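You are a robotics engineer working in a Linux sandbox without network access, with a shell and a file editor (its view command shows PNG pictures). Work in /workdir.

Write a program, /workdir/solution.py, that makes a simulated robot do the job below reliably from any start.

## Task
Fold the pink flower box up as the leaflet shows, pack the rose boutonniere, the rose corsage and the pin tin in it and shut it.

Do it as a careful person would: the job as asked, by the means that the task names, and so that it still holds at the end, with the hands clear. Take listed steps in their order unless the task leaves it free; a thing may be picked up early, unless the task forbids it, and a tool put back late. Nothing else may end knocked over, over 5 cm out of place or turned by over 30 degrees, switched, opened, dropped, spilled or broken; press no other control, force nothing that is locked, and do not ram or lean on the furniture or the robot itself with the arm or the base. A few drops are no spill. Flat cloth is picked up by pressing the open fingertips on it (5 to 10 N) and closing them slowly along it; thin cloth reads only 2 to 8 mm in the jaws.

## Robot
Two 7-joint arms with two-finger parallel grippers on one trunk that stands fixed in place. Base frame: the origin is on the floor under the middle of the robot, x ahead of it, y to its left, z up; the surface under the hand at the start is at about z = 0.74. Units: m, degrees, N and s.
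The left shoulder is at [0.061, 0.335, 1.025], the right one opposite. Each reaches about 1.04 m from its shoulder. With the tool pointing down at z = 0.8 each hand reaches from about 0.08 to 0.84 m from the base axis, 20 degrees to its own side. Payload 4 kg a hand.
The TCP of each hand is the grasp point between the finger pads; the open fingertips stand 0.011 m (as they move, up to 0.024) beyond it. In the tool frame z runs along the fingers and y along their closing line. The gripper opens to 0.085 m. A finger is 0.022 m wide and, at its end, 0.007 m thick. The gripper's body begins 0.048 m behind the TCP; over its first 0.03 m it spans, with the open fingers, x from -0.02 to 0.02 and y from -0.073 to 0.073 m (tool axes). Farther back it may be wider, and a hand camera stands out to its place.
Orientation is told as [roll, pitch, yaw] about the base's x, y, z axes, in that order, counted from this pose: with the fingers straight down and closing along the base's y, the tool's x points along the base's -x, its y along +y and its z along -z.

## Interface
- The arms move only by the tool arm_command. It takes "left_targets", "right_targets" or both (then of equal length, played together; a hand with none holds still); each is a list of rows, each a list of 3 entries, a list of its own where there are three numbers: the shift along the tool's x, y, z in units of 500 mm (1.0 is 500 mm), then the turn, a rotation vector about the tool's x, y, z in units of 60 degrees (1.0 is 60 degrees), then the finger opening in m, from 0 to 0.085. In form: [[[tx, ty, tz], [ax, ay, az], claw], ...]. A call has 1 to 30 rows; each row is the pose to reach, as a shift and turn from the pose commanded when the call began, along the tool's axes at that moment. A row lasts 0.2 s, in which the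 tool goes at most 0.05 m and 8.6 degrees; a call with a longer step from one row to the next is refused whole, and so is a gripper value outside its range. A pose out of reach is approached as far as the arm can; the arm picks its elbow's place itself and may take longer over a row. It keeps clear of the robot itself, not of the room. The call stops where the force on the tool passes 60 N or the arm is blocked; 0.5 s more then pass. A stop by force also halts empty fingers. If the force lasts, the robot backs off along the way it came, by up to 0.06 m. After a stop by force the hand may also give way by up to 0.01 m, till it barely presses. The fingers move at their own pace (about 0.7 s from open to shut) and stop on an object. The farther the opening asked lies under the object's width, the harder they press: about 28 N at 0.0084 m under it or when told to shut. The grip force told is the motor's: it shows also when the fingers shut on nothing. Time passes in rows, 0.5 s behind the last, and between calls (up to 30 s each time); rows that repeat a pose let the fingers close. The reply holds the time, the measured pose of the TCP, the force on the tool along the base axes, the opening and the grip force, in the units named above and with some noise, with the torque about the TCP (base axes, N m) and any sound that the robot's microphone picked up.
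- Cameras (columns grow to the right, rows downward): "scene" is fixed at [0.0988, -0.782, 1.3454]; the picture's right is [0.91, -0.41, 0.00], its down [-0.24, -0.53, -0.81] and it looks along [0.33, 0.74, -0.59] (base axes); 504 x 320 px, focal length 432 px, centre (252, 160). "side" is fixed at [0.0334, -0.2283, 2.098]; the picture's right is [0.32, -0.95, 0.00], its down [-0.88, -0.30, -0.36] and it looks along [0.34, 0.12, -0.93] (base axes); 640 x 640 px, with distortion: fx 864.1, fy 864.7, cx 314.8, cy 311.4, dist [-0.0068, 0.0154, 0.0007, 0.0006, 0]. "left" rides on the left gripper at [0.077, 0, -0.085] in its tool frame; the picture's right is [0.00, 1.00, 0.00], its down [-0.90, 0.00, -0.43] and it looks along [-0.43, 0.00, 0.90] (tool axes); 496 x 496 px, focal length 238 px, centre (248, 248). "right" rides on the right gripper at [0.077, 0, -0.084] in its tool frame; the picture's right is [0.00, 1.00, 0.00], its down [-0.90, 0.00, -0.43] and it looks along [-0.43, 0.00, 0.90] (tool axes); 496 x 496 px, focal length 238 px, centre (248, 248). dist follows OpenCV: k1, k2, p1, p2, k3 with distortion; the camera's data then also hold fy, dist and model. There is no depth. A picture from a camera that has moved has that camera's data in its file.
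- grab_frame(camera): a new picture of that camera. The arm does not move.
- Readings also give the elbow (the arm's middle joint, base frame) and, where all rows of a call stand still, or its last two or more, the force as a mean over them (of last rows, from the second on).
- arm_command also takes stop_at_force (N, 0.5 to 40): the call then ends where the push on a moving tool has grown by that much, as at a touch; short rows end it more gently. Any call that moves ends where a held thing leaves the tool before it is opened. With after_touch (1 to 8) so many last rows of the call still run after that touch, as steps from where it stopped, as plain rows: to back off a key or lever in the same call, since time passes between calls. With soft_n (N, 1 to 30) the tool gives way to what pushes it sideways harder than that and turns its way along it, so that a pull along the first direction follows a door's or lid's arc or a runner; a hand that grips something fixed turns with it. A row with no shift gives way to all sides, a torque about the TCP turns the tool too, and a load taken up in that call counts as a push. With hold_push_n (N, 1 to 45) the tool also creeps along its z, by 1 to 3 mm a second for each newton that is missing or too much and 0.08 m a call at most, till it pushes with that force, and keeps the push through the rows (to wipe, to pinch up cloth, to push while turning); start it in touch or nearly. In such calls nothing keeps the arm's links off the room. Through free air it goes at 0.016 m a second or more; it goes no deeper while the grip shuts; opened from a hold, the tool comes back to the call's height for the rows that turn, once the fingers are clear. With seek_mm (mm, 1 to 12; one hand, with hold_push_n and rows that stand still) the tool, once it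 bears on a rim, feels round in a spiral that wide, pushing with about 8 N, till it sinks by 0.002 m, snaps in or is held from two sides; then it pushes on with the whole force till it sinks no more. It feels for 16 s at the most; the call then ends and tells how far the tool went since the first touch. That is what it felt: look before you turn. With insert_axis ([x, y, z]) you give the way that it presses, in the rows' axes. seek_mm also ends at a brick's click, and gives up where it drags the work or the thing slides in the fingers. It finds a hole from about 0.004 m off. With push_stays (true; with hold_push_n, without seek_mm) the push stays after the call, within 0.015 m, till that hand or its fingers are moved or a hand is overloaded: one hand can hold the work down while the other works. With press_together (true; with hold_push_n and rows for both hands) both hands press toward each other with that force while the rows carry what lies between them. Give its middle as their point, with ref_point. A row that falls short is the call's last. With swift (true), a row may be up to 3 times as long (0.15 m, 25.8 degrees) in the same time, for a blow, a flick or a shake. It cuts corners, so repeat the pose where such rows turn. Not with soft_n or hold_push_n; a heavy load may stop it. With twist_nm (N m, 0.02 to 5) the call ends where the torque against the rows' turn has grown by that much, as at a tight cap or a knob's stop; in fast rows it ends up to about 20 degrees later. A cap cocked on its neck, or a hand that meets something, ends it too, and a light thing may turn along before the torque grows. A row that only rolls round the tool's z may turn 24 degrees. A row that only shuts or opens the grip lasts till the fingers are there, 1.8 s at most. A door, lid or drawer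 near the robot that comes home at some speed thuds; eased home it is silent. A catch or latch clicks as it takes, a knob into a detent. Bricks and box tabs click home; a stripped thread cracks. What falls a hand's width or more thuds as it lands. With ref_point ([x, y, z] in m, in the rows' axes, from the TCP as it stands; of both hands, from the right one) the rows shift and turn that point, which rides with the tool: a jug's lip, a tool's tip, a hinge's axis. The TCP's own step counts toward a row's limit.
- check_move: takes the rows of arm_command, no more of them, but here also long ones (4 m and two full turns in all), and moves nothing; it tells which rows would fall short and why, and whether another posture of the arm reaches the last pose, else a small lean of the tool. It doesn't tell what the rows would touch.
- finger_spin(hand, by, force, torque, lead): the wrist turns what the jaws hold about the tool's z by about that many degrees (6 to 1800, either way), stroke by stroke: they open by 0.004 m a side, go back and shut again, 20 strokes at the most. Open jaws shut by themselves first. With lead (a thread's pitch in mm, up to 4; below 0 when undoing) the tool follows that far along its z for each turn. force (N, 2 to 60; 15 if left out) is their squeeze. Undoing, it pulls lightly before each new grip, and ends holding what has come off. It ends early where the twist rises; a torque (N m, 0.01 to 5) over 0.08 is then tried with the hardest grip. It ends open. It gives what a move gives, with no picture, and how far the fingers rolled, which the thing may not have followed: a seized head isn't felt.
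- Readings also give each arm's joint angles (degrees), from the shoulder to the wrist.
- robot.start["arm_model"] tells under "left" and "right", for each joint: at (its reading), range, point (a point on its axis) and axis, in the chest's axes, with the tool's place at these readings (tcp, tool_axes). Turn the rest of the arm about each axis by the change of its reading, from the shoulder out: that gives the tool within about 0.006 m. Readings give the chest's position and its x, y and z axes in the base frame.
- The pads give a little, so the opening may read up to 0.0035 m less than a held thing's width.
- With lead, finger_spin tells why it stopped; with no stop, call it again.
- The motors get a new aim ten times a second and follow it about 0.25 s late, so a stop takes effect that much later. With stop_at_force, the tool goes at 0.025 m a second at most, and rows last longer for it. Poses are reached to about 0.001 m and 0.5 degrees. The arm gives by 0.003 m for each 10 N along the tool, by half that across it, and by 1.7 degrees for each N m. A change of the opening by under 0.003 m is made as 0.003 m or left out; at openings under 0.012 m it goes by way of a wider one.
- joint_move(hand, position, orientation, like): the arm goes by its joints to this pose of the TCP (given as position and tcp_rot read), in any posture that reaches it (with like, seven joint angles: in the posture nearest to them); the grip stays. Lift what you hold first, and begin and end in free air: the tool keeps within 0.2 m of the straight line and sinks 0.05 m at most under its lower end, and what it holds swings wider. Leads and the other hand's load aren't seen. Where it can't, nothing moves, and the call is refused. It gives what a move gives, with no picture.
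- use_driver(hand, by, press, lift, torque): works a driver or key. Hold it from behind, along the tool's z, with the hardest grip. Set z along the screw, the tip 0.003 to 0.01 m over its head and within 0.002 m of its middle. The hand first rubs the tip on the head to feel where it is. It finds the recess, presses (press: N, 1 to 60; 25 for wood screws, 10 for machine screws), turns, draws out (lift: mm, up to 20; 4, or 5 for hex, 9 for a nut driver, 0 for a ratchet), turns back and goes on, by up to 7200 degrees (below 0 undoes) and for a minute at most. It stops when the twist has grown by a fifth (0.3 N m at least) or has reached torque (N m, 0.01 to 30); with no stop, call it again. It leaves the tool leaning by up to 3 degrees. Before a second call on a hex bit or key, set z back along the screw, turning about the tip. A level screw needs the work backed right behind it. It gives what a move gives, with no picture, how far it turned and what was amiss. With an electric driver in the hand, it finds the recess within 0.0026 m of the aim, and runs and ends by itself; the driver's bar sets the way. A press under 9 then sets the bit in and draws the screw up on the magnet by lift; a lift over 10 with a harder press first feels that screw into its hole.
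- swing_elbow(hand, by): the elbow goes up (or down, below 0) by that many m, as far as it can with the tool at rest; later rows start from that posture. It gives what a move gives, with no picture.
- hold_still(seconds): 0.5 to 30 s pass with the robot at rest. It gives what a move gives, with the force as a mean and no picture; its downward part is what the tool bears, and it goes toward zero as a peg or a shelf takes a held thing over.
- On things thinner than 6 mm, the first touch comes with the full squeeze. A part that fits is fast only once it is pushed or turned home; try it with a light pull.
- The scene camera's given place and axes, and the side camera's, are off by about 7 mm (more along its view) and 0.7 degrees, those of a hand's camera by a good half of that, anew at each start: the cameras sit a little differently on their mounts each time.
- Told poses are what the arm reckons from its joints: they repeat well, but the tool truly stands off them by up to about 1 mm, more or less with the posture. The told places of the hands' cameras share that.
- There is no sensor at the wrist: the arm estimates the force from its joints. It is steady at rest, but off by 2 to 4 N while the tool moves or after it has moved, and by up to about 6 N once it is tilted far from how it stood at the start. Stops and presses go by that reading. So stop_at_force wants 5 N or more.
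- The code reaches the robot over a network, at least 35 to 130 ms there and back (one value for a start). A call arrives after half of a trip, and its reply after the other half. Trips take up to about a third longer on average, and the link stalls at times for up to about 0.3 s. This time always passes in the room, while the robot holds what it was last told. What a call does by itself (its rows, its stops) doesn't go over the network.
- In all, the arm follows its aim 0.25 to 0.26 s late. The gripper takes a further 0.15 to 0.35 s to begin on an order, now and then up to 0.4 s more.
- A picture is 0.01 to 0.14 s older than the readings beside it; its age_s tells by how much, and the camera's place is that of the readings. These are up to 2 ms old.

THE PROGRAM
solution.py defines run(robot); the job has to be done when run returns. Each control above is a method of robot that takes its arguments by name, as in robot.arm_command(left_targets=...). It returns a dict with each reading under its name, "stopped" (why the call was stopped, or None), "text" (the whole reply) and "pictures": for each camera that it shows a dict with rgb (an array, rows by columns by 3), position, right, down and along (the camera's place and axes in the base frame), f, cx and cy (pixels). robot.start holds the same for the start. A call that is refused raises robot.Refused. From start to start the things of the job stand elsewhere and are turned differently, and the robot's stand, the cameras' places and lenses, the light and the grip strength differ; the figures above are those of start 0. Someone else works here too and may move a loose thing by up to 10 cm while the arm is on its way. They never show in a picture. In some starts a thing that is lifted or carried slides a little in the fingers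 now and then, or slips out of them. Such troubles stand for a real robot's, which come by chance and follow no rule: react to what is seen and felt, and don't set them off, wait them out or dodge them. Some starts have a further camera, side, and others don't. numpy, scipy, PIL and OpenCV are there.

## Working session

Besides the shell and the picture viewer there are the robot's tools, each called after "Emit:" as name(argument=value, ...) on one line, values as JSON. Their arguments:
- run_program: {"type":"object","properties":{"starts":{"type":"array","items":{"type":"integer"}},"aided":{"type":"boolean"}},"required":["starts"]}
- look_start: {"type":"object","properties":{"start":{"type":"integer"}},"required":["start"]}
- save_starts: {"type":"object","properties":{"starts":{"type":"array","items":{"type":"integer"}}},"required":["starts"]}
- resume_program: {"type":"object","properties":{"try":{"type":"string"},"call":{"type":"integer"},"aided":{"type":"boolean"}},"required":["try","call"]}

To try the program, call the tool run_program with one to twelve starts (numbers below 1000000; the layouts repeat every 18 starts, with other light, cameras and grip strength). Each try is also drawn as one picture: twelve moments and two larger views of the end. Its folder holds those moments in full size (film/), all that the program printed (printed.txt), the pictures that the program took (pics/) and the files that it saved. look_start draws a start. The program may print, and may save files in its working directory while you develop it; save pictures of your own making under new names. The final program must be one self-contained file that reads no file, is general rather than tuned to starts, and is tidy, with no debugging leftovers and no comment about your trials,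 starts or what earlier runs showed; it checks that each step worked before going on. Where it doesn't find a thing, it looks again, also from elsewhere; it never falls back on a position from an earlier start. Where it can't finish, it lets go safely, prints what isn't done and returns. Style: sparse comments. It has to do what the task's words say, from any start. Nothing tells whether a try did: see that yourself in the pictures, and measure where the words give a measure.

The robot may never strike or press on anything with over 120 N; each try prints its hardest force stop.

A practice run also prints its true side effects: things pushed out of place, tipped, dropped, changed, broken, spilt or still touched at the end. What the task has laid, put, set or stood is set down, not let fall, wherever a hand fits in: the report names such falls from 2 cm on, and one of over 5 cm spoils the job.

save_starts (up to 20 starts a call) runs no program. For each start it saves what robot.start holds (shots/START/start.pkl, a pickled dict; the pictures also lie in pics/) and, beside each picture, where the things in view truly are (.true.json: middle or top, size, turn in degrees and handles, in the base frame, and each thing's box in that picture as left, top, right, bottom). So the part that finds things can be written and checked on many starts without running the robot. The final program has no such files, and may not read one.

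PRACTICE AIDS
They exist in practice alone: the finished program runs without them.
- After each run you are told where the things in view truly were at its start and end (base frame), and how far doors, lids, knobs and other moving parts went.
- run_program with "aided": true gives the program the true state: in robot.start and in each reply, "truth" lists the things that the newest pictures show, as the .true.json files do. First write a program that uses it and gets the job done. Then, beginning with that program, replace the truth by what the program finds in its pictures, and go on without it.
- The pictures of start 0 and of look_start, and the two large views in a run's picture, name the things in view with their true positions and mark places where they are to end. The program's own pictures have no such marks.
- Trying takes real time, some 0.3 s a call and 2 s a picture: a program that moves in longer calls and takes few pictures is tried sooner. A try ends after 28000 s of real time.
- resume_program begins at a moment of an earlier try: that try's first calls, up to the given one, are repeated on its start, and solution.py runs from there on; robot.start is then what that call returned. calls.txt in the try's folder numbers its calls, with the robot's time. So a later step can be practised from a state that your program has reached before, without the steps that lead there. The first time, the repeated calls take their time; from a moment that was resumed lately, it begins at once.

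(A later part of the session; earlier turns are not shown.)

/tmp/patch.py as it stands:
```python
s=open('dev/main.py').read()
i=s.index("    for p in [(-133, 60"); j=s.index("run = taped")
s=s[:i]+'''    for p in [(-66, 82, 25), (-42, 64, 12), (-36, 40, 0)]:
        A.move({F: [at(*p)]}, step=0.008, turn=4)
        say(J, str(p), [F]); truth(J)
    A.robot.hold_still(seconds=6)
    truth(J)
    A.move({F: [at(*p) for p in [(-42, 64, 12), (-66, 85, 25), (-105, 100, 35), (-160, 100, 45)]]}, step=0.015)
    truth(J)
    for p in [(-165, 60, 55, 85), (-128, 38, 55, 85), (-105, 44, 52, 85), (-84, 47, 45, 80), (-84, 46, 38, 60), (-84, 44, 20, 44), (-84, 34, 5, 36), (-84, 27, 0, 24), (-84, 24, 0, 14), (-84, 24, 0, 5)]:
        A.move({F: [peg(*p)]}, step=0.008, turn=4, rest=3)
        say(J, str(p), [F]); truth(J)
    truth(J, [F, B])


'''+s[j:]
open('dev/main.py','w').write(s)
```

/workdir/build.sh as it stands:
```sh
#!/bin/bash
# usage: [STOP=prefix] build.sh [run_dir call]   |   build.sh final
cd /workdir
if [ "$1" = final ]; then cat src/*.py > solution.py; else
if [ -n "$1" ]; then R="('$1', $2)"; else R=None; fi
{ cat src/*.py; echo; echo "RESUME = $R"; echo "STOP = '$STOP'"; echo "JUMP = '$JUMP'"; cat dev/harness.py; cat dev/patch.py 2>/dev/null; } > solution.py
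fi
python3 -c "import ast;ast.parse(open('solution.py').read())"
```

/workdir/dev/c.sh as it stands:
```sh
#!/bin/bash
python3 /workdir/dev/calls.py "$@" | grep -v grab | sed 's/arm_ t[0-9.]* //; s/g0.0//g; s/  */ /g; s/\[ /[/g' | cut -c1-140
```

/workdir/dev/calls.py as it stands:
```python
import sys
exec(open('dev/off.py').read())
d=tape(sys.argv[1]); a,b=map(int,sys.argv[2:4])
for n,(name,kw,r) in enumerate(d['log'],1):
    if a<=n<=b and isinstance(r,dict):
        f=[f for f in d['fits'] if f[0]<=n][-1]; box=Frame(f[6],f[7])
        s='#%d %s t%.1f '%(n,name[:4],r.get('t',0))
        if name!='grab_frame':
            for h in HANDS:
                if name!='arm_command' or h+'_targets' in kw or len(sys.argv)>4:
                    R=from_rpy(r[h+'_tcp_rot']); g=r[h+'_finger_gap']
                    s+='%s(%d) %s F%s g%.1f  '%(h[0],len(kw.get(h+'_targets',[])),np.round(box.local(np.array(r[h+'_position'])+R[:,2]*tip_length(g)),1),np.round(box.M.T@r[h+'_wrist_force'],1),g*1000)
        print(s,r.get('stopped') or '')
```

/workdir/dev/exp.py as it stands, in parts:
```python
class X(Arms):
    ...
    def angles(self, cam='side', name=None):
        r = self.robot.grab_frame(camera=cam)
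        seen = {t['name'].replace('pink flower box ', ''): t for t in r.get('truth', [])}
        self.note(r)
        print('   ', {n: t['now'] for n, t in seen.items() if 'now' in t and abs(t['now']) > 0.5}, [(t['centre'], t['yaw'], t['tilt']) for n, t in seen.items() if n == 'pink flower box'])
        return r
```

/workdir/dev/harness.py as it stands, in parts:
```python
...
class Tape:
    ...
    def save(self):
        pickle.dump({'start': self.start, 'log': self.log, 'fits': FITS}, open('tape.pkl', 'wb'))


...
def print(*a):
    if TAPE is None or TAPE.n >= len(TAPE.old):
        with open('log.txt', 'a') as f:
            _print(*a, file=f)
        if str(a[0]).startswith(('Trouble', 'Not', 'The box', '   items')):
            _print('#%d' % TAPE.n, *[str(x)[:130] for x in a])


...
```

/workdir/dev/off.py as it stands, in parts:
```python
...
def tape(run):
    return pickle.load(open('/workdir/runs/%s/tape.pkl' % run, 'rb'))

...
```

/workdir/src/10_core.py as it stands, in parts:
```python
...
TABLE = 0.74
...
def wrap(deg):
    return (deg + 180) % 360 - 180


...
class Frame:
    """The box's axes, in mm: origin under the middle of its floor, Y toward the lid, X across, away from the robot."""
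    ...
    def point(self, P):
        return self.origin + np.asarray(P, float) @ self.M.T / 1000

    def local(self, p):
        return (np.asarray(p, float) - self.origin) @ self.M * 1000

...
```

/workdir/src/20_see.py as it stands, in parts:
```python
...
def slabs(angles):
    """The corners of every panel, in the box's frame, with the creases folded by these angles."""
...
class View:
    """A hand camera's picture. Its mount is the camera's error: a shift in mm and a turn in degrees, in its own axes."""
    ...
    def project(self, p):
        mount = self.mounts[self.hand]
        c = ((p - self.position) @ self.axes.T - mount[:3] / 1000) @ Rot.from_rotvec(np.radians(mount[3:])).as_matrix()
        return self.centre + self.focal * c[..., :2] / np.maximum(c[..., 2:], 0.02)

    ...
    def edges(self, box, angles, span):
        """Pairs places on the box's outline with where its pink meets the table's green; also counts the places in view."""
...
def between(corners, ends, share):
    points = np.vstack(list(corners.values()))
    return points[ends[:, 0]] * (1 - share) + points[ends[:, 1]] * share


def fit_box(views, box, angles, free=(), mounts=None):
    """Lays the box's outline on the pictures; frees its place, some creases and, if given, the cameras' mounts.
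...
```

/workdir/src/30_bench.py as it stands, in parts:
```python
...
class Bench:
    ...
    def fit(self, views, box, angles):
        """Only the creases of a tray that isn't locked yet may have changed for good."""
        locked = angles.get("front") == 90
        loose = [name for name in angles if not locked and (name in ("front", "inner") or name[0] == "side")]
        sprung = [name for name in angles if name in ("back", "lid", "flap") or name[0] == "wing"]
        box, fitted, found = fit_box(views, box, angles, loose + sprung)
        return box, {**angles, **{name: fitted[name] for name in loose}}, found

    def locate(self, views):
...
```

```bash
cd /workdir && for s in 208 212; do sed -n '/creasing the back/,$p' runs/077_start$s/log.txt | cut -c1-170 | head -34; echo; done; sed -n '/creasing the back/,/packing/p' runs/077_start209/log.txt | cut -c1-170
```

```text
#238 t=441 creasing the back wall
  #247 fit2 0.88 [ 0.454 -0.112] 95.2 | T 
  #252 fit1 0.90 [ 0.45  -0.112] 95.0 | T 
  #259 out 0/11509 | T 
  #262 out 0/8805 | T 
#262 t=485 folding a lid wing
  #286 out 0/3336 | T 
  #289 out 0/106 | T 
#289 t=536 folding a lid wing
  #297 fit2 0.86 [ 0.453 -0.111] 95.3 back=36 w-=96 | T 
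  #304 fit1 0.98 [ 0.454 -0.111] 95.3 back=34 w-=92 | T 
  #321 out 0/2913 | T 
  #324 out 0/1539 | T 
#324 t=596 folding the lid flap
  #341 out 0/3047 | T 
  #344 out 0/4941 | T 
#344 t=637 standing the box on its floor
  #352 fit2 0.93 [ 0.455 -0.132] 95.6 back=43 w-=104 w+=97 flap=38 | T 
  #364 fit2 0.27 [ 0.459 -0.121] 99.8 back=43 w-=122 w+=93 flap=64 | T 
Trouble in standing the box on its floor: the tray doesn't stand on its floor
  #368 fit2 0.87 [ 0.458 -0.161] 95.9 back=40 w-=99 w+=97 flap=64 | T 
  #368 fit2 0.53 [ 0.449 -0.069] 97.0 back=31 w-=90 w+=98 flap=64 | T 
  #372 fit2 0.88 [ 0.458 -0.161] 95.9 back=40 w-=99 w+=97 flap=64 | T 
  #385 fit2 0.23 [ 0.46  -0.144] 97.9 back=30 w-=107 w+=100 flap=64 | T 
Trouble in standing the box on its floor: the tray doesn't stand on its floor
  #389 fit2 0.95 [ 0.458 -0.157] 95.9 back=39 w-=100 w+=97 flap=4 | T 
  #389 fit2 0.55 [ 0.448 -0.069] 97.4 back=30 w-=90 w+=96 flap=64 | T 
  #393 fit2 0.85 [ 0.458 -0.162] 95.8 back=41 w-=101 w+=97 flap=64 | T 
  #405 fit2 0.23 [ 0.461 -0.137] 99.9 back=40 w-=111 w+=93 flap=64 | T 
Trouble in standing the box on its floor: the tray doesn't stand on its floor
  #409 fit2 0.94 [ 0.458 -0.157] 95.9 back=39 w-=101 w+=96 flap=-2 | T 
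  #409 fit2 0.56 [ 0.449 -0.069] 97.3 back=30 w-=90 w+=96 flap=64 | T 
  #413 fit2 0.87 [ 0.458 -0.161] 95.8 back=40 w-=100 w+=96 flap=64 | T 
  #426 fit2 0.26 [ 0.46 -0.13] 99.5 back=37 w-=111 w+=93 flap=64 | T 

#219 t=404 creasing the back wall
  #228 fit2 0.89 [ 0.452 -0.064] 87.7 | T 
  #233 fit1 0.84 [ 0.456 -0.063] 88.1 | T 
  #240 out 0/11853 | T 
  #243 out 0/8863 | T 
#243 t=446 folding a lid wing
  #264 out 0/3532 | T 
  #267 out 0/126 | T 
#267 t=492 folding a lid wing
  #275 fit2 0.78 [ 0.453 -0.063] 88.0 back=38 w-=97 | T 
  #281 fit1 0.92 [ 0.452 -0.063] 87.9 back=34 w-=296 | T 
  #297 out 0/2785 | T 
  #300 out 0/1471 | T 
#300 t=549 folding the lid flap
  #318 out 0/2928 | T 
  #321 out 0/4624 | T 
#321 t=591 standing the box on its floor
  #328 fit2 0.89 [ 0.452 -0.085] 87.9 back=43 w-=97 w+=96 flap=30 | T 
  #340 fit2 0.31 [ 0.454 -0.077] 87.7 back=18 w-=104 w+=104 flap=64 | T 
Trouble in standing the box on its floor: the tray doesn't stand on its floor
  #344 fit2 0.96 [ 0.453 -0.108] 87.8 back=38 w-=96 w+=97 flap=3 | T 
  #344 fit2 0.44 [ 0.456 -0.009] 88.2 back=39 w-=90 w+=-3051578 flap=64 | T 
  #348 fit2 0.96 [ 0.453 -0.108] 87.8 back=38 w-=96 w+=97 flap=2 | T 
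  #360 fit2 0.22 [ 0.447 -0.084] 82.2 back=38 w-=99 w+=97 flap=64 | T 
Trouble in standing the box on its floor: the tray doesn't stand on its floor
  #364 fit2 0.97 [ 0.453 -0.106] 87.8 back=37 w-=96 w+=97 flap=6 | T 
  #364 fit2 0.42 [ 0.455 -0.009] 88.6 back=39 w-=90 w+=-81260 flap=64 | T 
  #368 fit2 0.96 [ 0.453 -0.106] 87.8 back=37 w-=96 w+=97 flap=5 | T 
  #381 fit2 0.40 [ 0.455 -0.077] 89.1 back=3 w-=101 w+=94 flap=62 | T 
Trouble in standing the box on its floor: the tray doesn't stand on its floor
  #385 fit2 0.86 [ 0.452 -0.118] 87.9 back=41 w-=96 w+=96 flap=64 | T 
  #385 fit2 0.41 [ 0.455 -0.01 ] 88.4 back=38 w-=90 w+=-35525 flap=64 | T 
  #389 fit2 0.87 [ 0.452 -0.118] 87.8 back=41 w-=96 w+=97 flap=64 | T 
  #401 fit2 0.24 [ 0.448 -0.078] 82.8 back=39 w-=105 w+=90 flap=64 | T 

#222 t=396 creasing the back wall
  #231 fit2 0.91 [ 0.451 -0.061] 87.8 | T 
  #236 fit1 0.89 [ 0.448 -0.06 ] 87.6 | T 
  #243 out 0/11432 | T 
  #246 out 0/8696 | T 
#246 t=438 folding a lid wing
  #273 out 0/3346 | T 
  #276 out 0/114 | T 
#276 t=490 folding a lid wing
  #284 fit2 0.79 [ 0.451 -0.061] 87.8 back=37 w-=96 | T 
  #291 fit1 0.99 [ 0.451 -0.061] 87.7 back=35 w-=95 | T 
  #309 out 0/2735 | T 
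  #312 out 0/1447 | T 
#312 t=550 folding the lid flap
  #331 out 0/2884 | T 
  #334 out 0/4564 | T 
#334 t=592 standing the box on its floor
  #341 fit2 0.91 [ 0.454 -0.059] 88.2 back=36 w-=94 w+=95 flap=68 | T 
  #353 fit2 0.91 [ 0.452 -0.058] 88.0 back=40 w-=96 w+=95 flap=64 | T 
#353 t=627 packing the rose boutonniere
```

```bash
cd /workdir && dev/c.sh 077_start208 324 343 all | cut -c1-140; echo; dev/c.sh 077_start212 300 320 all; echo; dev/c.sh 077_start209 312 332 all
```

```text
#325 l(0) [-1.9 300. 227.6] F[-0.1 1. 1.1] r(4) [0. 211.2 5.5] F[-1.7 -2.9 29.6] 
#326 l(0) [-1.9 300. 227.7] F[-0.1 1. 1.1] r(3) [0.1 211.3 5.5] F[-2. -5.9 32.1] 
#327 l(20) [-1.8 353.4 38. ] F[-0. -0.3 1.7] r(0) [0.2 211.2 5.5] F[-2. -5.8 32. ] 
#328 l(4) [-1.8 353.1 2.2] F[-0.5 0.3 1.2] r(0) [0.2 211.3 5.5] F[-1.9 -5.8 31.9] 
#329 l(4) [-2.1 353. 0.1] F[-2.8 -0.4 7.2] r(0) [0.2 211.3 5.5] F[-1.7 -5.8 31.7] 
#330 l(4) [-1.5 348.9 -0.1] F[-1.4 4.2 8. ] r(0) [0.2 211.3 5.5] F[-1.8 -5.8 31.8] 
#331 l(4) [-1.3 348.3 -0.2] F[-0.9 13.9 8.5] r(0) [0.2 211.3 5.5] F[-1.8 -6. 31.9] 
#332 l(11) [-1.4 330.8 36.2] F[-0.1 12.3 9.5] r(0) [0.2 211.3 5.4] F[-1.9 -6. 31.8] 
#333 l(5) [-1.7 362.3 27.6] F[-0. 0.7 0.9] r(0) [0.2 211.3 5.4] F[-1.9 -6.8 32.6] 
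#334 l(2) [-1.5 356.8 3.7] F[1. 0.6 1.3] r(0) [0.2 211.3 5.4] F[-1.8 -5.8 31.8] 
#335 l(13) [-1.9 308.9 30.2] F[-0.6 2.7 1.6] r(0) [0.3 211.3 5.4] F[-1.8 -5.8 31.7] 
#336 l(7) [-1.5 287.4 31.8] F[0.1 1.2 3. ] r(0) [0.3 211.3 5.4] F[-1.8 -5.8 31.8] 
#337 hold t628.6 l(0) [-1.6 287.6 31.7] F[0.7 1.3 3.1] r(0) [0.3 211.4 5.4] F[-1.7 -5.8 31.8] 
#338 l(5) [-2.5 329.8 33.7] F[-0.4 -0.6 0.8] r(0) [0.3 211.4 5.4] F[-0.8 -5.6 31.7] 
#339 l(2) [-1.3 330.2 88.7] F[-0.1 -0.5 1. ] r(0) [0.3 211.4 5.5] F[-0.6 -5.4 31.4] 
#340 l(4) [-1.9 329.9 198.4] F[0.1 0.2 0.7] r(0) [0.3 211.4 5.4] F[-0.7 -5.4 31.9] 
#342 l(1) [-1.9 329.8 197.9] F[0.3 0.4 1.2] r(0) [0.5 211.7 5.4] F[-0.7 -5.4 31.5] 
#343 l(14) [-1.3 300.1 228.3] F[0. 0.3 0.9] r(0) [0.5 211.7 5.5] F[-0.7 -5.3 31.4] 

#301 l(0) [0.3 299.4 227.9] F[0. -0.8 0.3] r(4) [1.7 209.1 6. ] F[-2.7 -4.6 30.6] 
#302 l(0) [0.4 299.4 228. ] F[-0.1 -1. 0.3] r(3) [1.7 209.2 6. ] F[-0.9 -6.2 30.6] 
#303 l(20) [0.5 353.5 38.8] F[-0.9 -0.5 0.6] r(0) [1.7 209.3 6. ] F[-0.9 -6.2 30.9] 
#304 l(4) [0.2 353.2 2.4] F[-0.3 -1.3 2.1] r(0) [1.8 209.3 6. ] F[-0.8 -6. 30.5] 
#305 l(4) [0.2 353. -0.8] F[-1. -0.8 4.9] r(0) [1.8 209.3 6. ] F[-0.8 -6. 30.3] 
#306 l(4) [0.7 347.8 -0.7] F[-0.6 3.2 2.3] r(0) [1.8 209.3 6. ] F[-0.9 -6.1 30.4] 
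#307 l(4) [0.8 347.2 -0.8] F[-0.3 9.6 2.6] r(0) [1.8 209.3 6. ] F[-0.9 -6.1 30.6] 
#308 l(3) [0.8 347. -0.8] F[-0.9 11.9 2.8] r(0) [1.8 209.3 6. ] F[-0.9 -6.3 30.7] 
#309 l(11) [0.5 329.4 36.6] F[-0.8 12.2 6.7] r(0) [1.8 209.3 6. ] F[-0.8 -6.1 30.3] 
#310 l(5) [0.4 360.4 28.9] F[-0.6 -1.1 0.9] r(0) [1.8 209.3 6. ] F[-0.8 -6.4 31.1] 
#311 l(2) [0.8 356.2 4.9] F[-0.3 0.4 0.8] r(0) [1.8 209.3 6. ] F[-0.9 -5.9 30.5] 
#312 l(13) [0.4 308.1 30.7] F[-1.1 4.2 0.9] r(0) [1.8 209.4 6. ] F[-1. -6.1 30.5] 
#313 l(7) [0.6 286.4 32.5] F[-0.2 2.3 1.8] r(0) [1.8 209.4 6. ] F[-0.8 -6. 30.4] 
#314 hold t582.8 l(0) [0.3 286.5 32. ] F[0. 2.2 1.1] r(0) [1.8 209.5 6. ] F[-0.6 -5.8 30.6] 
#315 l(5) [-0.1 328.7 33.8] F[-0.4 -1.8 -0.5] r(0) [1.8 209.5 6. ] F[-0.6 -5.8 30.3] 
#316 l(2) [0.4 329. 88.5] F[-0.8 -0.3 -0.6] r(0) [1.9 209.5 6. ] F[-0.6 -5.7 30.1] 
#317 l(4) [0.1 329.4 199.1] F[0.2 -1.4 0.2] r(0) [1.9 209.6 6. ] F[-0.5 -5.6 30.3] 
#319 l(1) [0.3 329.7 199. ] F[-0. -1.7 0.3] r(0) [1.9 209.6 6. ] F[-0.6 -5.7 30.3] 
#320 l(14) [-0.3 300.2 229.3] F[-1.3 0.2 0.2] r(0) [1.9 209.6 6. ] F[-0.7 -5.7 30.3] 

#313 l(0) [-0.8 299.9 229.3] F[0.8 -1.8 -1. ] r(4) [-0.4 210.7 5.8] F[-4.3 -5.5 30.3] 
#314 l(0) [-0.8 299.8 229.3] F[0.7 -1.7 -1. ] r(3) [-0.4 210.6 5.7] F[-2.4 -6.2 30.1] 
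#315 l(20) [-1.2 353.5 39.6] F[-0.9 -0.2 -0.7] r(0) [-0.4 210.7 5.7] F[-2.6 -6.2 30.1] 
#316 l(4) [-0.9 353.1 4. ] F[0.8 -1.4 -0.8] r(0) [-0.4 210.7 5.7] F[-2.5 -6.2 30.1] 
#317 l(4) [-0.4 353.4 -0.2] F[-0.8 -1.3 0.3] r(0) [-0.4 210.7 5.7] F[-2.5 -6.2 30. ] 
#318 l(3) [-0.4 353.4 -0.2] F[-0.8 -0.6 3.2] r(0) [-0.4 210.7 5.7] F[-2.4 -6.2 30. ] 
#319 l(4) [-0.5 348.3 -0.2] F[-0.7 2.3 2.6] r(0) [-0.4 210.8 5.7] F[-2.4 -6.2 30.1] 
#320 l(4) [-0.6 347.2 -0.2] F[-0.7 10.4 4.7] r(0) [-0.3 210.8 5.7] F[-2.4 -6.4 30.2] 
#321 l(3) [-0.6 346.9 -0.2] F[0. 12.2 4.6] r(0) [-0.3 210.8 5.7] F[-2.4 -6.4 30.2] 
#322 l(11) [-0.6 329.2 37.1] F[-1.7 10.4 5.9] r(0) [-0.4 210.7 5.6] F[-2.4 -6.4 30. ] 
#323 l(5) [-1. 360.1 30.6] F[-0.2 -0.3 -1.9] r(0) [-0.3 210.7 5.7] F[-1.9 -6.5 30. ] 
#324 l(2) [-0.9 356.6 6.1] F[-0.2 -1.2 0.8] r(0) [-0.3 210.7 5.7] F[-2.1 -6.2 30. ] 
#325 l(13) [-0.4 308.2 31.8] F[1.5 2. -1.2] r(0) [-0.3 210.7 5.7] F[-2.1 -6.4 30.1] 
#326 l(7) [-0.6 286.3 33. ] F[-1.6 -0.7 0.6] r(0) [-0.3 210.7 5.7] F[-2.1 -6.2 30. ] 
#327 hold t583.5 l(0) [-0.3 286.5 32.9] F[-1. -0.5 0.5] r(0) [-0.3 210.9 5.8] F[-2.3 -6.2 30.1] 
#328 l(5) [-0.7 328.6 35.4] F[-1. -1.3 -1.3] r(0) [-0.3 210.9 5.8] F[-2.2 -6.1 30.3] 
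#329 l(2) [-0.8 329.3 90.1] F[0.2 -0.4 -2. ] r(0) [-0.3 210.9 5.8] F[-2.2 -5.8 29.8] 
#330 l(4) [-1.2 329.5 199.8] F[-0.8 -0.9 -2.2] r(0) [-0.3 210.9 5.8] F[-2.2 -6.1 30.1] 
#332 l(1) [-1.2 329.2 199.3] F[-0.6 -1.4 -1.9] r(0) [-0.3 210.9 5.8] F[-2.2 -6. 30. ] 
```

```bash
cd /workdir && cat dev/off.py; cat dev/tp.py; ls dev; dev/c.sh 077_start208 344 362 all
```

```text
import pickle, json, glob, time
from PIL import Image
exec(''.join(open(f).read() for f in sorted(glob.glob('/workdir/src/*.py'))))
np.set_printoptions(suppress=True, precision=2, linewidth=200)

def tape(run):
    return pickle.load(open('/workdir/runs/%s/tape.pkl' % run, 'rb'))

def frames(run):
    out = []
    for n, (name, kw, r) in enumerate(tape(run)['log']):
        if name == 'grab_frame':
            out.append((n + 1, kw['camera'], r['pictures'][kw['camera']], {t['name'].replace('pink flower box ', ''): t for t in r.get('truth', [])}))
    return out

def exact(T, guess):
    P = {'pink flower box': (0, 0), 'back wall': (0, 110.7), 'lid': (0, 216.25), 'lid flap': (0, 317.2), 'front wall': (0, -110.55), 'wall top': (0, -142.85)}
    P = {k: v for k, v in P.items() if k in T and abs(T[k]['centre'][2] - 0.7415) < 0.002}
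    f = lambda x: np.concatenate([(Frame([x[0], x[1], TABLE], x[2]).point((*v, 0)) - T[k]['centre'])[:2] * 1000 for k, v in P.items()] + [[(x[2] - guess.heading) * 0.01]])
    x = least_squares(f, [*guess.origin[:2], guess.heading]).x
    return Frame([x[0], x[1], TABLE], x[2])
exec(open('/workdir/dev/off.py').read())
import sys
t=tape(sys.argv[1]); ims=[]
for n in sys.argv[2:]:
    name,kw,r=t['log'][int(n)-1]
    ims.append(np.asarray(r['pictures'][kw['camera']]['rgb'])[:340,78:418])
Image.fromarray(np.hstack(ims).astype(np.uint8)).save('/tmp/b.png')
base.py
bout.py
c.sh
calls.py
cors.py
data.py
exp.py
geo.py
grips.py
gt.py
harness.py
jj.py
kin.py
l.sh
lim.py
lim2.py
main.py
main_front.py
main_full.py
maps.py
masks.py
mock.py
off.py
ov.py
patch_drop.py
patch_slip.py
peers.py
rect.py
show.py
slips.py
t1.py
t10.py
t11.py
t12.py
t13.py
t14.py
t15.py
t2.py
t3.py
t4.py
t5.py
t6.py
t7.py
t8.py
t9.py
tp.py
#345 l(0) [-1. 300.4 227.9] F[-0.6 0.6 0.7] r(4) [-5.5 209.4 90.4] F[-0.3 0.5 -1.1] 
#346 l(0) [-1. 300.4 227.9] F[-0. 0.9 0.6] r(4) [-5.5 209.2 200.6] F[-0.4 -0.1 -1.3] 
#347 l(0) [-1.1 300.3 227.8] F[-0.2 0.2 0.8] r(11) [-0.6 -129.4 200.5] F[-0.6 1.2 -0.4] 
#348 l(15) [6.4 351.9 355.5] F[-0. 1.9 1.3] r(0) [-0.6 -129.5 199.5] F[-0.7 0.6 0.2] 
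#349 l(0) [6.5 351.8 355.3] F[0.8 1. 1.3] r(14) [-52.2 -285. 357.5] F[-1. 0.4 0. ] 
#350 join t652.8 l(0) [6.5 351.7 355.4] F[0.7 1.1 1.5] r(0) [-51.4 -285.2 357.3] F[-1.2 -0.6 0.7] 
#353 l(8) [0.1 349. 116.6] F[-0. -0.1 1. ] r(0) [-52.1 -264.3 357.3] F[-1. -0.3 -0.1] 
#354 l(6) [0.2 349.4 117.1] F[0. 0.2 1. ] g30.0 r(0) [-52.1 -264.2 357.3] F[-1. -0.2 0. ] 
#355 l(8) [-0. 302. 21.4] F[-0.1 1.1 2.3] g30.0 r(0) [-52.1 -264.2 357.4] F[-0.9 -0.1 -0.1] 
#356 l(6) [-0.1 301.6 21. ] F[-0.2 0.9 2.2] r(0) [-52.1 -264.2 357.3] F[-1. -0.2 -0.1] 
#357 l(21) [-0.3 206.7 183.8] F[1. 0.1 1.9] r(0) [-52.1 -264.3 357.4] F[-1.5 1.2 0.2] 
#358 l(6) [-0.2 206.6 184.2] F[1. 0.1 1.9] g30.0 r(0) [-52.1 -264.2 357.3] F[-1.6 1.2 0.1] 
#359 l(3) [-0.8 176.4 253. ] F[-0.4 2.1 0.3] g30.0 r(0) [-52.1 -264.2 357.4] F[-1.5 1.1 0.1] 
#360 l(9) [9.2 372.3 355.8] F[1. 0.3 0.6] g30.0 r(0) [-52.1 -264.2 357.3] F[-2.4 1.5 0.4] 
#361 l(6) [9.4 372.2 355.1] F[1.4 0.5 0.7] r(0) [-52.1 -264.3 357.3] F[-2.4 1.5 0.3] 
#362 l(0) [9.4 372.2 355.1] F[1.2 0.5 0.7] r(2) [-52.1 -264.3 357.3] F[-2.3 1.5 0.4] 
```

```bash
cd /workdir && cat > dev/two.py <<'E'
exec(open('/workdir/dev/off.py').read())
import sys
run,call=sys.argv[1],int(sys.argv[2])
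t=tape(run); f=[f for f in t['fits'] if f[0]==call][0]
n,k,o0,h0,a0,free,o1,h1,a1,found,mounts=f
views=[View(t['log'][c-1][2]['pictures'][t['log'][c-1][1]['camera']],t['log'][c-1][1]['camera'],mounts) for c in range(call-k+1,call+1)]
rows=[]
for box,ang in ((Frame(o0,h0),a0),(Frame(o1,h1),a1)):
    ims=[]
    for v,c in zip(views,range(call-k+1,call+1)):
        im=np.asarray(t['log'][c-1][2]['pictures'][v.hand]['rgb']).astype(np.uint8)
        px=np.vstack([v.project(box.point(p)) for p in slabs(ang).values()]); 
        c0=np.int32((px.min(0)+px.max(0))/2) if not rows else cs[len(ims)]
        if not rows: cs=(cs if ims else [])+[c0]
        S=2.2
        im=cv2.resize(im,None,fx=S,fy=S,interpolation=cv2.INTER_CUBIC)
        for p in slabs(ang).values():
            q=(v.project(box.point(p[len(p)//2:]))+0.5)*S-0.5
            cv2.polylines(im,[np.int32(q*16)],True,(0,0,255),1,cv2.LINE_AA,4)
        im=cv2.copyMakeBorder(im,300,300,300,300,cv2.BORDER_CONSTANT)
        x,y=np.int32(c0*S)+300
        ims.append(im[y-180:y+180,x-280:x+280])
    rows.append(np.hstack(ims))
Image.fromarray(np.vstack(rows)).save('/tmp/b.png')
E
python3 dev/two.py 077_start208 352
```

```text
(no output)
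```

View /tmp/b.png

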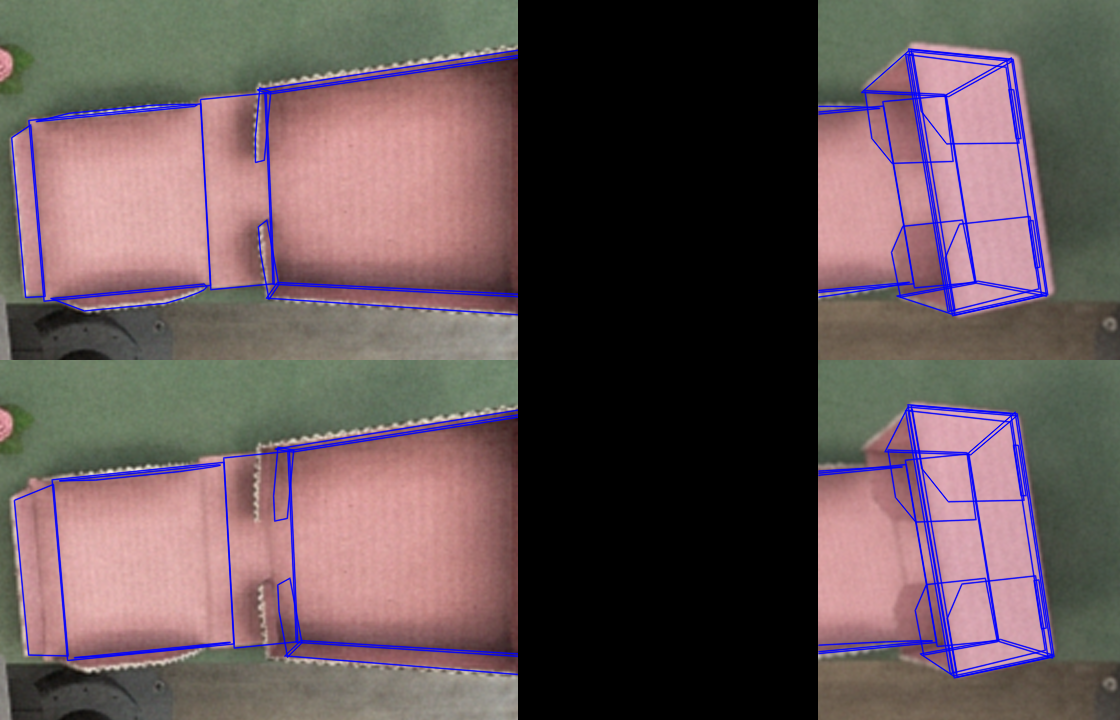

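```bash
cd /workdir && cat > dev/t16.py <<'E'
exec(open('/workdir/dev/off.py').read())
import sys
from multiprocessing import Pool
def fitw(views, box, angles, free, W, rep):
    def unpack(x):
        return Frame([x[0] / 1000, x[1] / 1000, TABLE], x[2]), {**angles, **dict(zip(free, x[3:]))}
    def misses(x):
        place, folds = unpack(x)
        corners = slabs(folds)
        return np.concatenate([((view.project(place.point(between(corners, ends, share))) - seen) * normal).sum(1)
                               for view, (ends, share, normal, seen, _) in zip(views, pairs)])
    x = np.r_[box.origin[:2] * 1000, box.heading, [angles[n] for n in free]]
    weight = np.r_[0.2, 0.2, 0.4, [0.25] * len(free)]
    start = x.copy()
    for span in (14, 7, 3, 3):
        pairs = [view.edges(*unpack(x), span) for view in views]
        x = least_squares(lambda x: np.r_[misses(x), (x - start) * weight, np.repeat((x-start)[3:]*W,rep)], x, loss="cauchy", f_scale=span / 5, x_scale="jac", max_nfev=10).x
    found = (np.abs(misses(x)) < 2).sum() / max(60, sum(p[-1] for p in pairs))
    return (*unpack(x), found)
def one(run):
    t=tape(run); out=[]
    seen=False
    for f in t['fits']:
        call,k,o0,h0,a0,free,o1,h1,a1,found,mounts=f
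        if not a0.get('tipped') or 'flap' not in a0 or seen: continue
        seen=True
        views=[View(t['log'][c-1][2]['pictures'][t['log'][c-1][1]['camera']],t['log'][c-1][1]['camera'],mounts) for c in range(call-k+1,call+1)]
        T={x['name'].replace('pink flower box ',''):x for c in range(call-k+1,call+1) for x in t['log'][c-1][2].get('truth',[])}
        b0=Frame(o0,h0)
        s='%s'%run[4:]
        if 'lid' in T: s+=' T%s b%.0f f%.0f'%(np.round(b0.local(T['lid']['centre'])[:2]-(0,216.25)),T['back wall']['now'],T['lid flap']['now'])
        res=[(Frame(o1,h1),a1,found)]
        res.append(fit_box(views,b0,{**a0,'back':36},[n for n in free if n not in('back','flap')]))
        res.append(fit_box(views,b0,{**a0,'back':36,'flap':66},[n for n in free if n not in('flap',)]))
        res.append(fitw(views,b0,{**a0,'back':36,'flap':66},free,0.1,100))
        for b,a,fd in res: s+=' | %s b%.0f f%.0f %.2f'%(np.round(b0.local(b.origin)[:2]),a['back'],a['flap'],fd)
        out.append(s)
    return out
runs=[r.split('/')[-2] for r in sorted(glob.glob('/workdir/runs/07[237]_*/tape.pkl'))]
with Pool(4) as p:
    for o in p.imap(one,runs):
        for s in o: print(s)
E
nproc; time python3 dev/t16.py
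```

```text
2multiprocessing.pool.RemoteTraceback: 
"""
Traceback (most recent call last):
  File "/workdir/dev/t16.py", line 31, in one
    if 'lid' in T: s+=' T%s b%.0f f%.0f'%(np.round(b0.local(T['lid']['centre'])[:2]-(0,216.25)),T['back wall']['now'],T['lid flap']['now'])
                                                                                                ~^^^^^^^^^^^^^
KeyError: 'back wall'
"""

The above exception was the direct cause of the following exception:

Traceback (most recent call last):
  File "/workdir/dev/t16.py", line 41, in <module>
    for o in p.imap(one,runs):
             ~~~~~~^^^^^^^^^^
KeyError: 'back wall'

real	0m1.380s
user	0m0.786s
sys	0m0.462s
```

```bash
cd /workdir && sed -i "s/T\['back wall'\]\['now'\],T\['lid flap'\]\['now'\]/T.get('back wall',{}).get('now',0),T.get('lid flap',{}).get('now',0)/; s/Pool(4)/Pool(2)/" dev/t16.py && time python3 dev/t16.py
```

```text
start0 T[0. 1.] b0 f65 | [ 1. -0.] b37 f67 0.91 | [1. 1.] b36 f64 0.88 | [ 1. -1.] b37 f66 0.92 | [-1. -0.] b37 f67 0.89
start13 T[0. 1.] b0 f64 | [2. 2.] b37 f68 0.92 | [2. 3.] b36 f64 0.89 | [2. 1.] b37 f66 0.87 | [2. 2.] b37 f67 0.88
start17 T[-0.  2.] b0 f65 | [-0. -1.] b37 f67 0.83 | [1. 2.] b36 f64 0.78 | [ 0. -1.] b37 f66 0.89 | [ 0. -1.] b37 f67 0.83
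start3 T[ 0. -1.] b0 f64 | [2. 0.] b36 f69 0.93 | [2. 0.] b36 f64 0.90 | [ 2. -1.] b36 f66 0.93 | [ 2. -0.] b36 f67 0.84
start8 T[-0.  0.] b0 f64 | [-0.  2.] b36 f67 0.91 | [-0.  2.] b36 f64 0.89 | [-0.  1.] b37 f66 0.91 | [1. 1.] b36 f67 0.84
start201 | [1. 3.] b36 f68 0.95 | [1. 4.] b36 f64 0.89 | [1. 2.] b37 f66 0.95 | [1. 3.] b36 f67 0.91
start202 | [2. 1.] b36 f67 0.82 | [2. 1.] b36 f64 0.84 | [2. 1.] b36 f66 0.88 | [2. 1.] b36 f66 0.88
start203 | [ 1. -9.] b40 f54 0.78 | [2. 4.] b36 f64 0.61 | [ 2. -1.] b38 f66 0.76 | [ 2. -1.] b38 f66 0.73
start204 | [-1.  1.] b37 f67 0.93 | [-1.  3.] b36 f64 0.88 | [-1.  1.] b37 f66 0.94 | [-1.  1.] b37 f67 0.88
start205 | [  0. -17.] b42 f39 0.88 | [-3.  2.] b36 f64 0.80 | [1. 2.] b36 f66 0.79 | [0. 2.] b36 f67 0.77
start206 | [  1. -17.] b42 f41 0.90 | [2. 2.] b36 f64 0.82 | [ 2. -0.] b37 f66 0.84 | [ 2. -0.] b37 f66 0.81
start207 | [-0.  2.] b37 f68 0.96 | [-0.  3.] b36 f64 0.90 | [-0.  1.] b37 f66 0.97 | [-0.  2.] b37 f67 0.90
start208 | [  0. -21.] b43 f38 0.93 | [2. 2.] b36 f64 0.88 | [ 2. -2.] b37 f66 0.96 | [ 2. -2.] b37 f66 0.90
start209 | [3. 2.] b36 f68 0.91 | [3. 3.] b36 f64 0.87 | [3. 1.] b37 f66 0.92 | [3. 1.] b37 f67 0.90
start210 | [1. 0.] b38 f67 0.89 | [-0.  3.] b36 f64 0.78 | [1. 0.] b38 f66 0.91 | [1. 1.] b38 f66 0.85
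start211 | [0. 1.] b37 f67 0.92 | [0. 2.] b36 f64 0.92 | [-0.  1.] b37 f66 0.98 | [0. 1.] b37 f67 0.88
start212 | [  1. -22.] b43 f30 0.89 | [2. 2.] b36 f64 0.79 | [2. 1.] b36 f66 0.80 | [2. 2.] b36 f67 0.71
start213 | [2. 2.] b36 f69 0.99 | [2. 2.] b36 f64 0.96 | [2. 1.] b36 f66 0.99 | [2. 1.] b36 f67 0.95
start214 | [ 0. -8.] b40 f58 0.89 | [1. 4.] b36 f64 0.80 | [ 1. -1.] b38 f66 0.83 | [ 1. -1.] b38 f66 0.80
start215 | [ 0. -5.] b39 f59 0.81 | [1. 3.] b36 f64 0.89 | [ 1. -1.] b38 f66 0.94 | [2. 1.] b37 f67 0.81
start221 | [2. 1.] b37 f68 0.80 | [2. 4.] b36 f64 0.75 | [2. 1.] b37 f66 0.80 | [2. 1.] b37 f66 0.76
start222 | [1. 0.] b36 f67 0.89 | [1. 1.] b36 f64 1.00 | [ 1. -0.] b36 f66 0.89 | [1. 0.] b36 f67 0.94
start223 | [  1. -11.] b41 f50 0.87 | [1. 4.] b36 f64 0.78 | [1. 2.] b37 f66 0.85 | [1. 2.] b37 f67 0.85
real	0m8.771s
user	0m12.627s
sys	0m1.076s
```

```bash
cd /workdir && python3 - <<'E'
p='src/30_bench.py'
s=open(p).read()
s=s.replace('''        sprung = [name for name in angles if name in ("back", "lid", "flap") or name[0] == "wing"]
''','''        sprung = [name for name in angles if name in ("back", "lid", "flap") or name[0] == "wing"]
        if angles.get("tipped") and "flap" in angles:  # with both its ends free to turn, nothing would place the box lengthwise
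            sprung.remove("flap")
''')
open(p,'w').write(s)
E
cat > dev/t17.py <<'E'
exec(open('/workdir/dev/off.py').read())
import re,collections
runs=[r.split('/')[-2] for r in sorted(glob.glob('/workdir/runs/07[237]_*/tape.pkl'))]
S=collections.defaultdict(list)
for run in runs:
    t=tape(run)
    steps=[(int(m[1]),m[2]) for l in open('/workdir/runs/%s/log.txt'%run) for m in [re.match(r'#(\d+) t=\d+ (.*)',l)] if m]
    tr=[int(m[1]) for l in open('/workdir/runs/%s/printed.txt'%run) for m in [re.match(r'#(\d+) Trouble',l)] if m]
    cnt=collections.Counter()
    for call,k,o0,h0,a0,free,o1,h1,a1,found,mounts in t['fits']:
        i=max(j for j,(n,_) in enumerate(steps) if n<call)
        if i<2 or any(steps[i][0]<x<call for x in tr): continue
        cnt[i]+=1
        d=Frame(o0,h0).local(o1)
        S[i,cnt[i],steps[i][1],k].append((d[0],d[1],wrap(h1-h0),found,run[9:]))
for key in sorted(S):
    a=np.array([x[:4] for x in S[key]])
    print(key,len(a),'dx %.0f..%.0f dy %.0f..%.0f dh %.1f..%.1f found>=%.2f'%(a[:,0].min(),a[:,0].max(),a[:,1].min(),a[:,1].max(),a[:,2].min(),a[:,2].max(),a[:,3].min()), S[key][int(np.abs(a[:,:2]).max(1).argmax())][4], S[key][int(a[:,3].argmin())][4])
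E
python3 dev/t17.py
```

```text
(2, 1, 'folding a side up', 2) 23 dx -1..2 dy -1..0 dh -0.2..0.2 found>=0.95 17 222
(2, 2, 'folding a side up', 1) 23 dx -2..1 dy -0..0 dh -0.5..0.3 found>=0.99 17 210
(2, 3, 'folding a side up', 2) 1 dx -8..-8 dy -1..-1 dh 0.0..0.0 found>=1.00 222 222
(2, 4, 'folding a side up', 1) 1 dx 1..1 dy -0..-0 dh -0.3..-0.3 found>=0.99 222 222
(6, 1, 'folding an ear in', 2) 23 dx -3..1 dy 0..3 dh -0.6..0.9 found>=0.67 203 215
(6, 2, 'folding an ear in', 1) 23 dx -2..2 dy -2..0 dh -0.4..0.4 found>=0.92 208 223
(8, 1, 'raising the front wall', 2) 23 dx -2..3 dy -4..0 dh -0.8..0.4 found>=0.79 223 223
(8, 2, 'raising the front wall', 1) 23 dx -1..2 dy -2..2 dh -0.4..0.3 found>=0.92 223 206
(10, 1, 'creasing the back wall', 2) 23 dx -3..0 dy -7..-1 dh -0.7..0.4 found>=0.76 212 214
(10, 2, 'creasing the back wall', 1) 23 dx -4..4 dy -1..3 dh -0.2..0.5 found>=0.75 212 221
(12, 1, 'folding a lid wing', 2) 23 dx -2..2 dy -1..2 dh -0.7..0.5 found>=0.63 210 17
(12, 2, 'folding a lid wing', 1) 23 dx -1..2 dy -0..0 dh -0.3..0.3 found>=0.92 17 203
(14, 1, 'standing the box on its floor', 2) 23 dx -1..3 dy -22..3 dh -0.2..0.6 found>=0.78 212 203
(14, 2, 'standing the box on its floor', 2) 23 dx -2..5 dy -5..10 dh -0.7..4.1 found>=0.27 208 208
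(15, 1, 'packing the rose boutonniere', 2) 21 dx -1..1 dy -0..1 dh -0.2..0.4 found>=0.85 13 13
(15, 2, 'packing the rose boutonniere', 1) 18 dx -3..1 dy -1..3 dh -0.5..0.4 found>=0.74 206 17
(15, 2, 'packing the rose boutonniere', 2) 2 dx -1..3 dy -0..0 dh -0.3..0.8 found>=0.83 204 204
(15, 3, 'packing the rose boutonniere', 1) 2 dx -0..0 dy 0..1 dh 0.0..0.2 found>=0.81 222 222
(16, 1, 'packing the rose corsage', 2) 21 dx -2..1 dy -1..0 dh -0.7..0.4 found>=0.85 204 222
(16, 2, 'packing the rose corsage', 1) 16 dx -2..3 dy -4..4 dh -0.3..0.5 found>=0.78 205 222
(16, 2, 'packing the rose corsage', 2) 3 dx 0..2 dy -0..-0 dh -0.2..0.8 found>=0.83 206 206
(16, 3, 'packing the rose corsage', 1) 3 dx -1..0 dy -1..-0 dh -0.3..0.1 found>=0.60 8 206
(17, 1, 'packing the pin tin', 2) 21 dx -2..1 dy -1..1 dh -0.8..0.2 found>=0.84 206 214
(17, 2, 'packing the pin tin', 1) 9 dx -2..1 dy -1..1 dh -0.5..0.2 found>=0.76 222 17
(17, 2, 'packing the pin tin', 2) 10 dx -1..2 dy -2..1 dh -0.2..0.8 found>=0.77 211 205
(17, 3, 'packing the pin tin', 1) 10 dx -3..0 dy -2..3 dh -0.4..0.3 found>=0.75 206 223
(18, 1, 'shutting the lid', 2) 21 dx -2..1 dy -0..2 dh -0.8..0.2 found>=0.85 205 222
(18, 2, 'shutting the lid', 2) 21 dx -4..4 dy -4..-0 dh -0.7..1.0 found>=0.75 213 221
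```

```bash
cd /workdir && ls pics | head -40; cp src/* old/src_i/; ./build.sh
```

```text
items4.png
items5.png
items6.png
```

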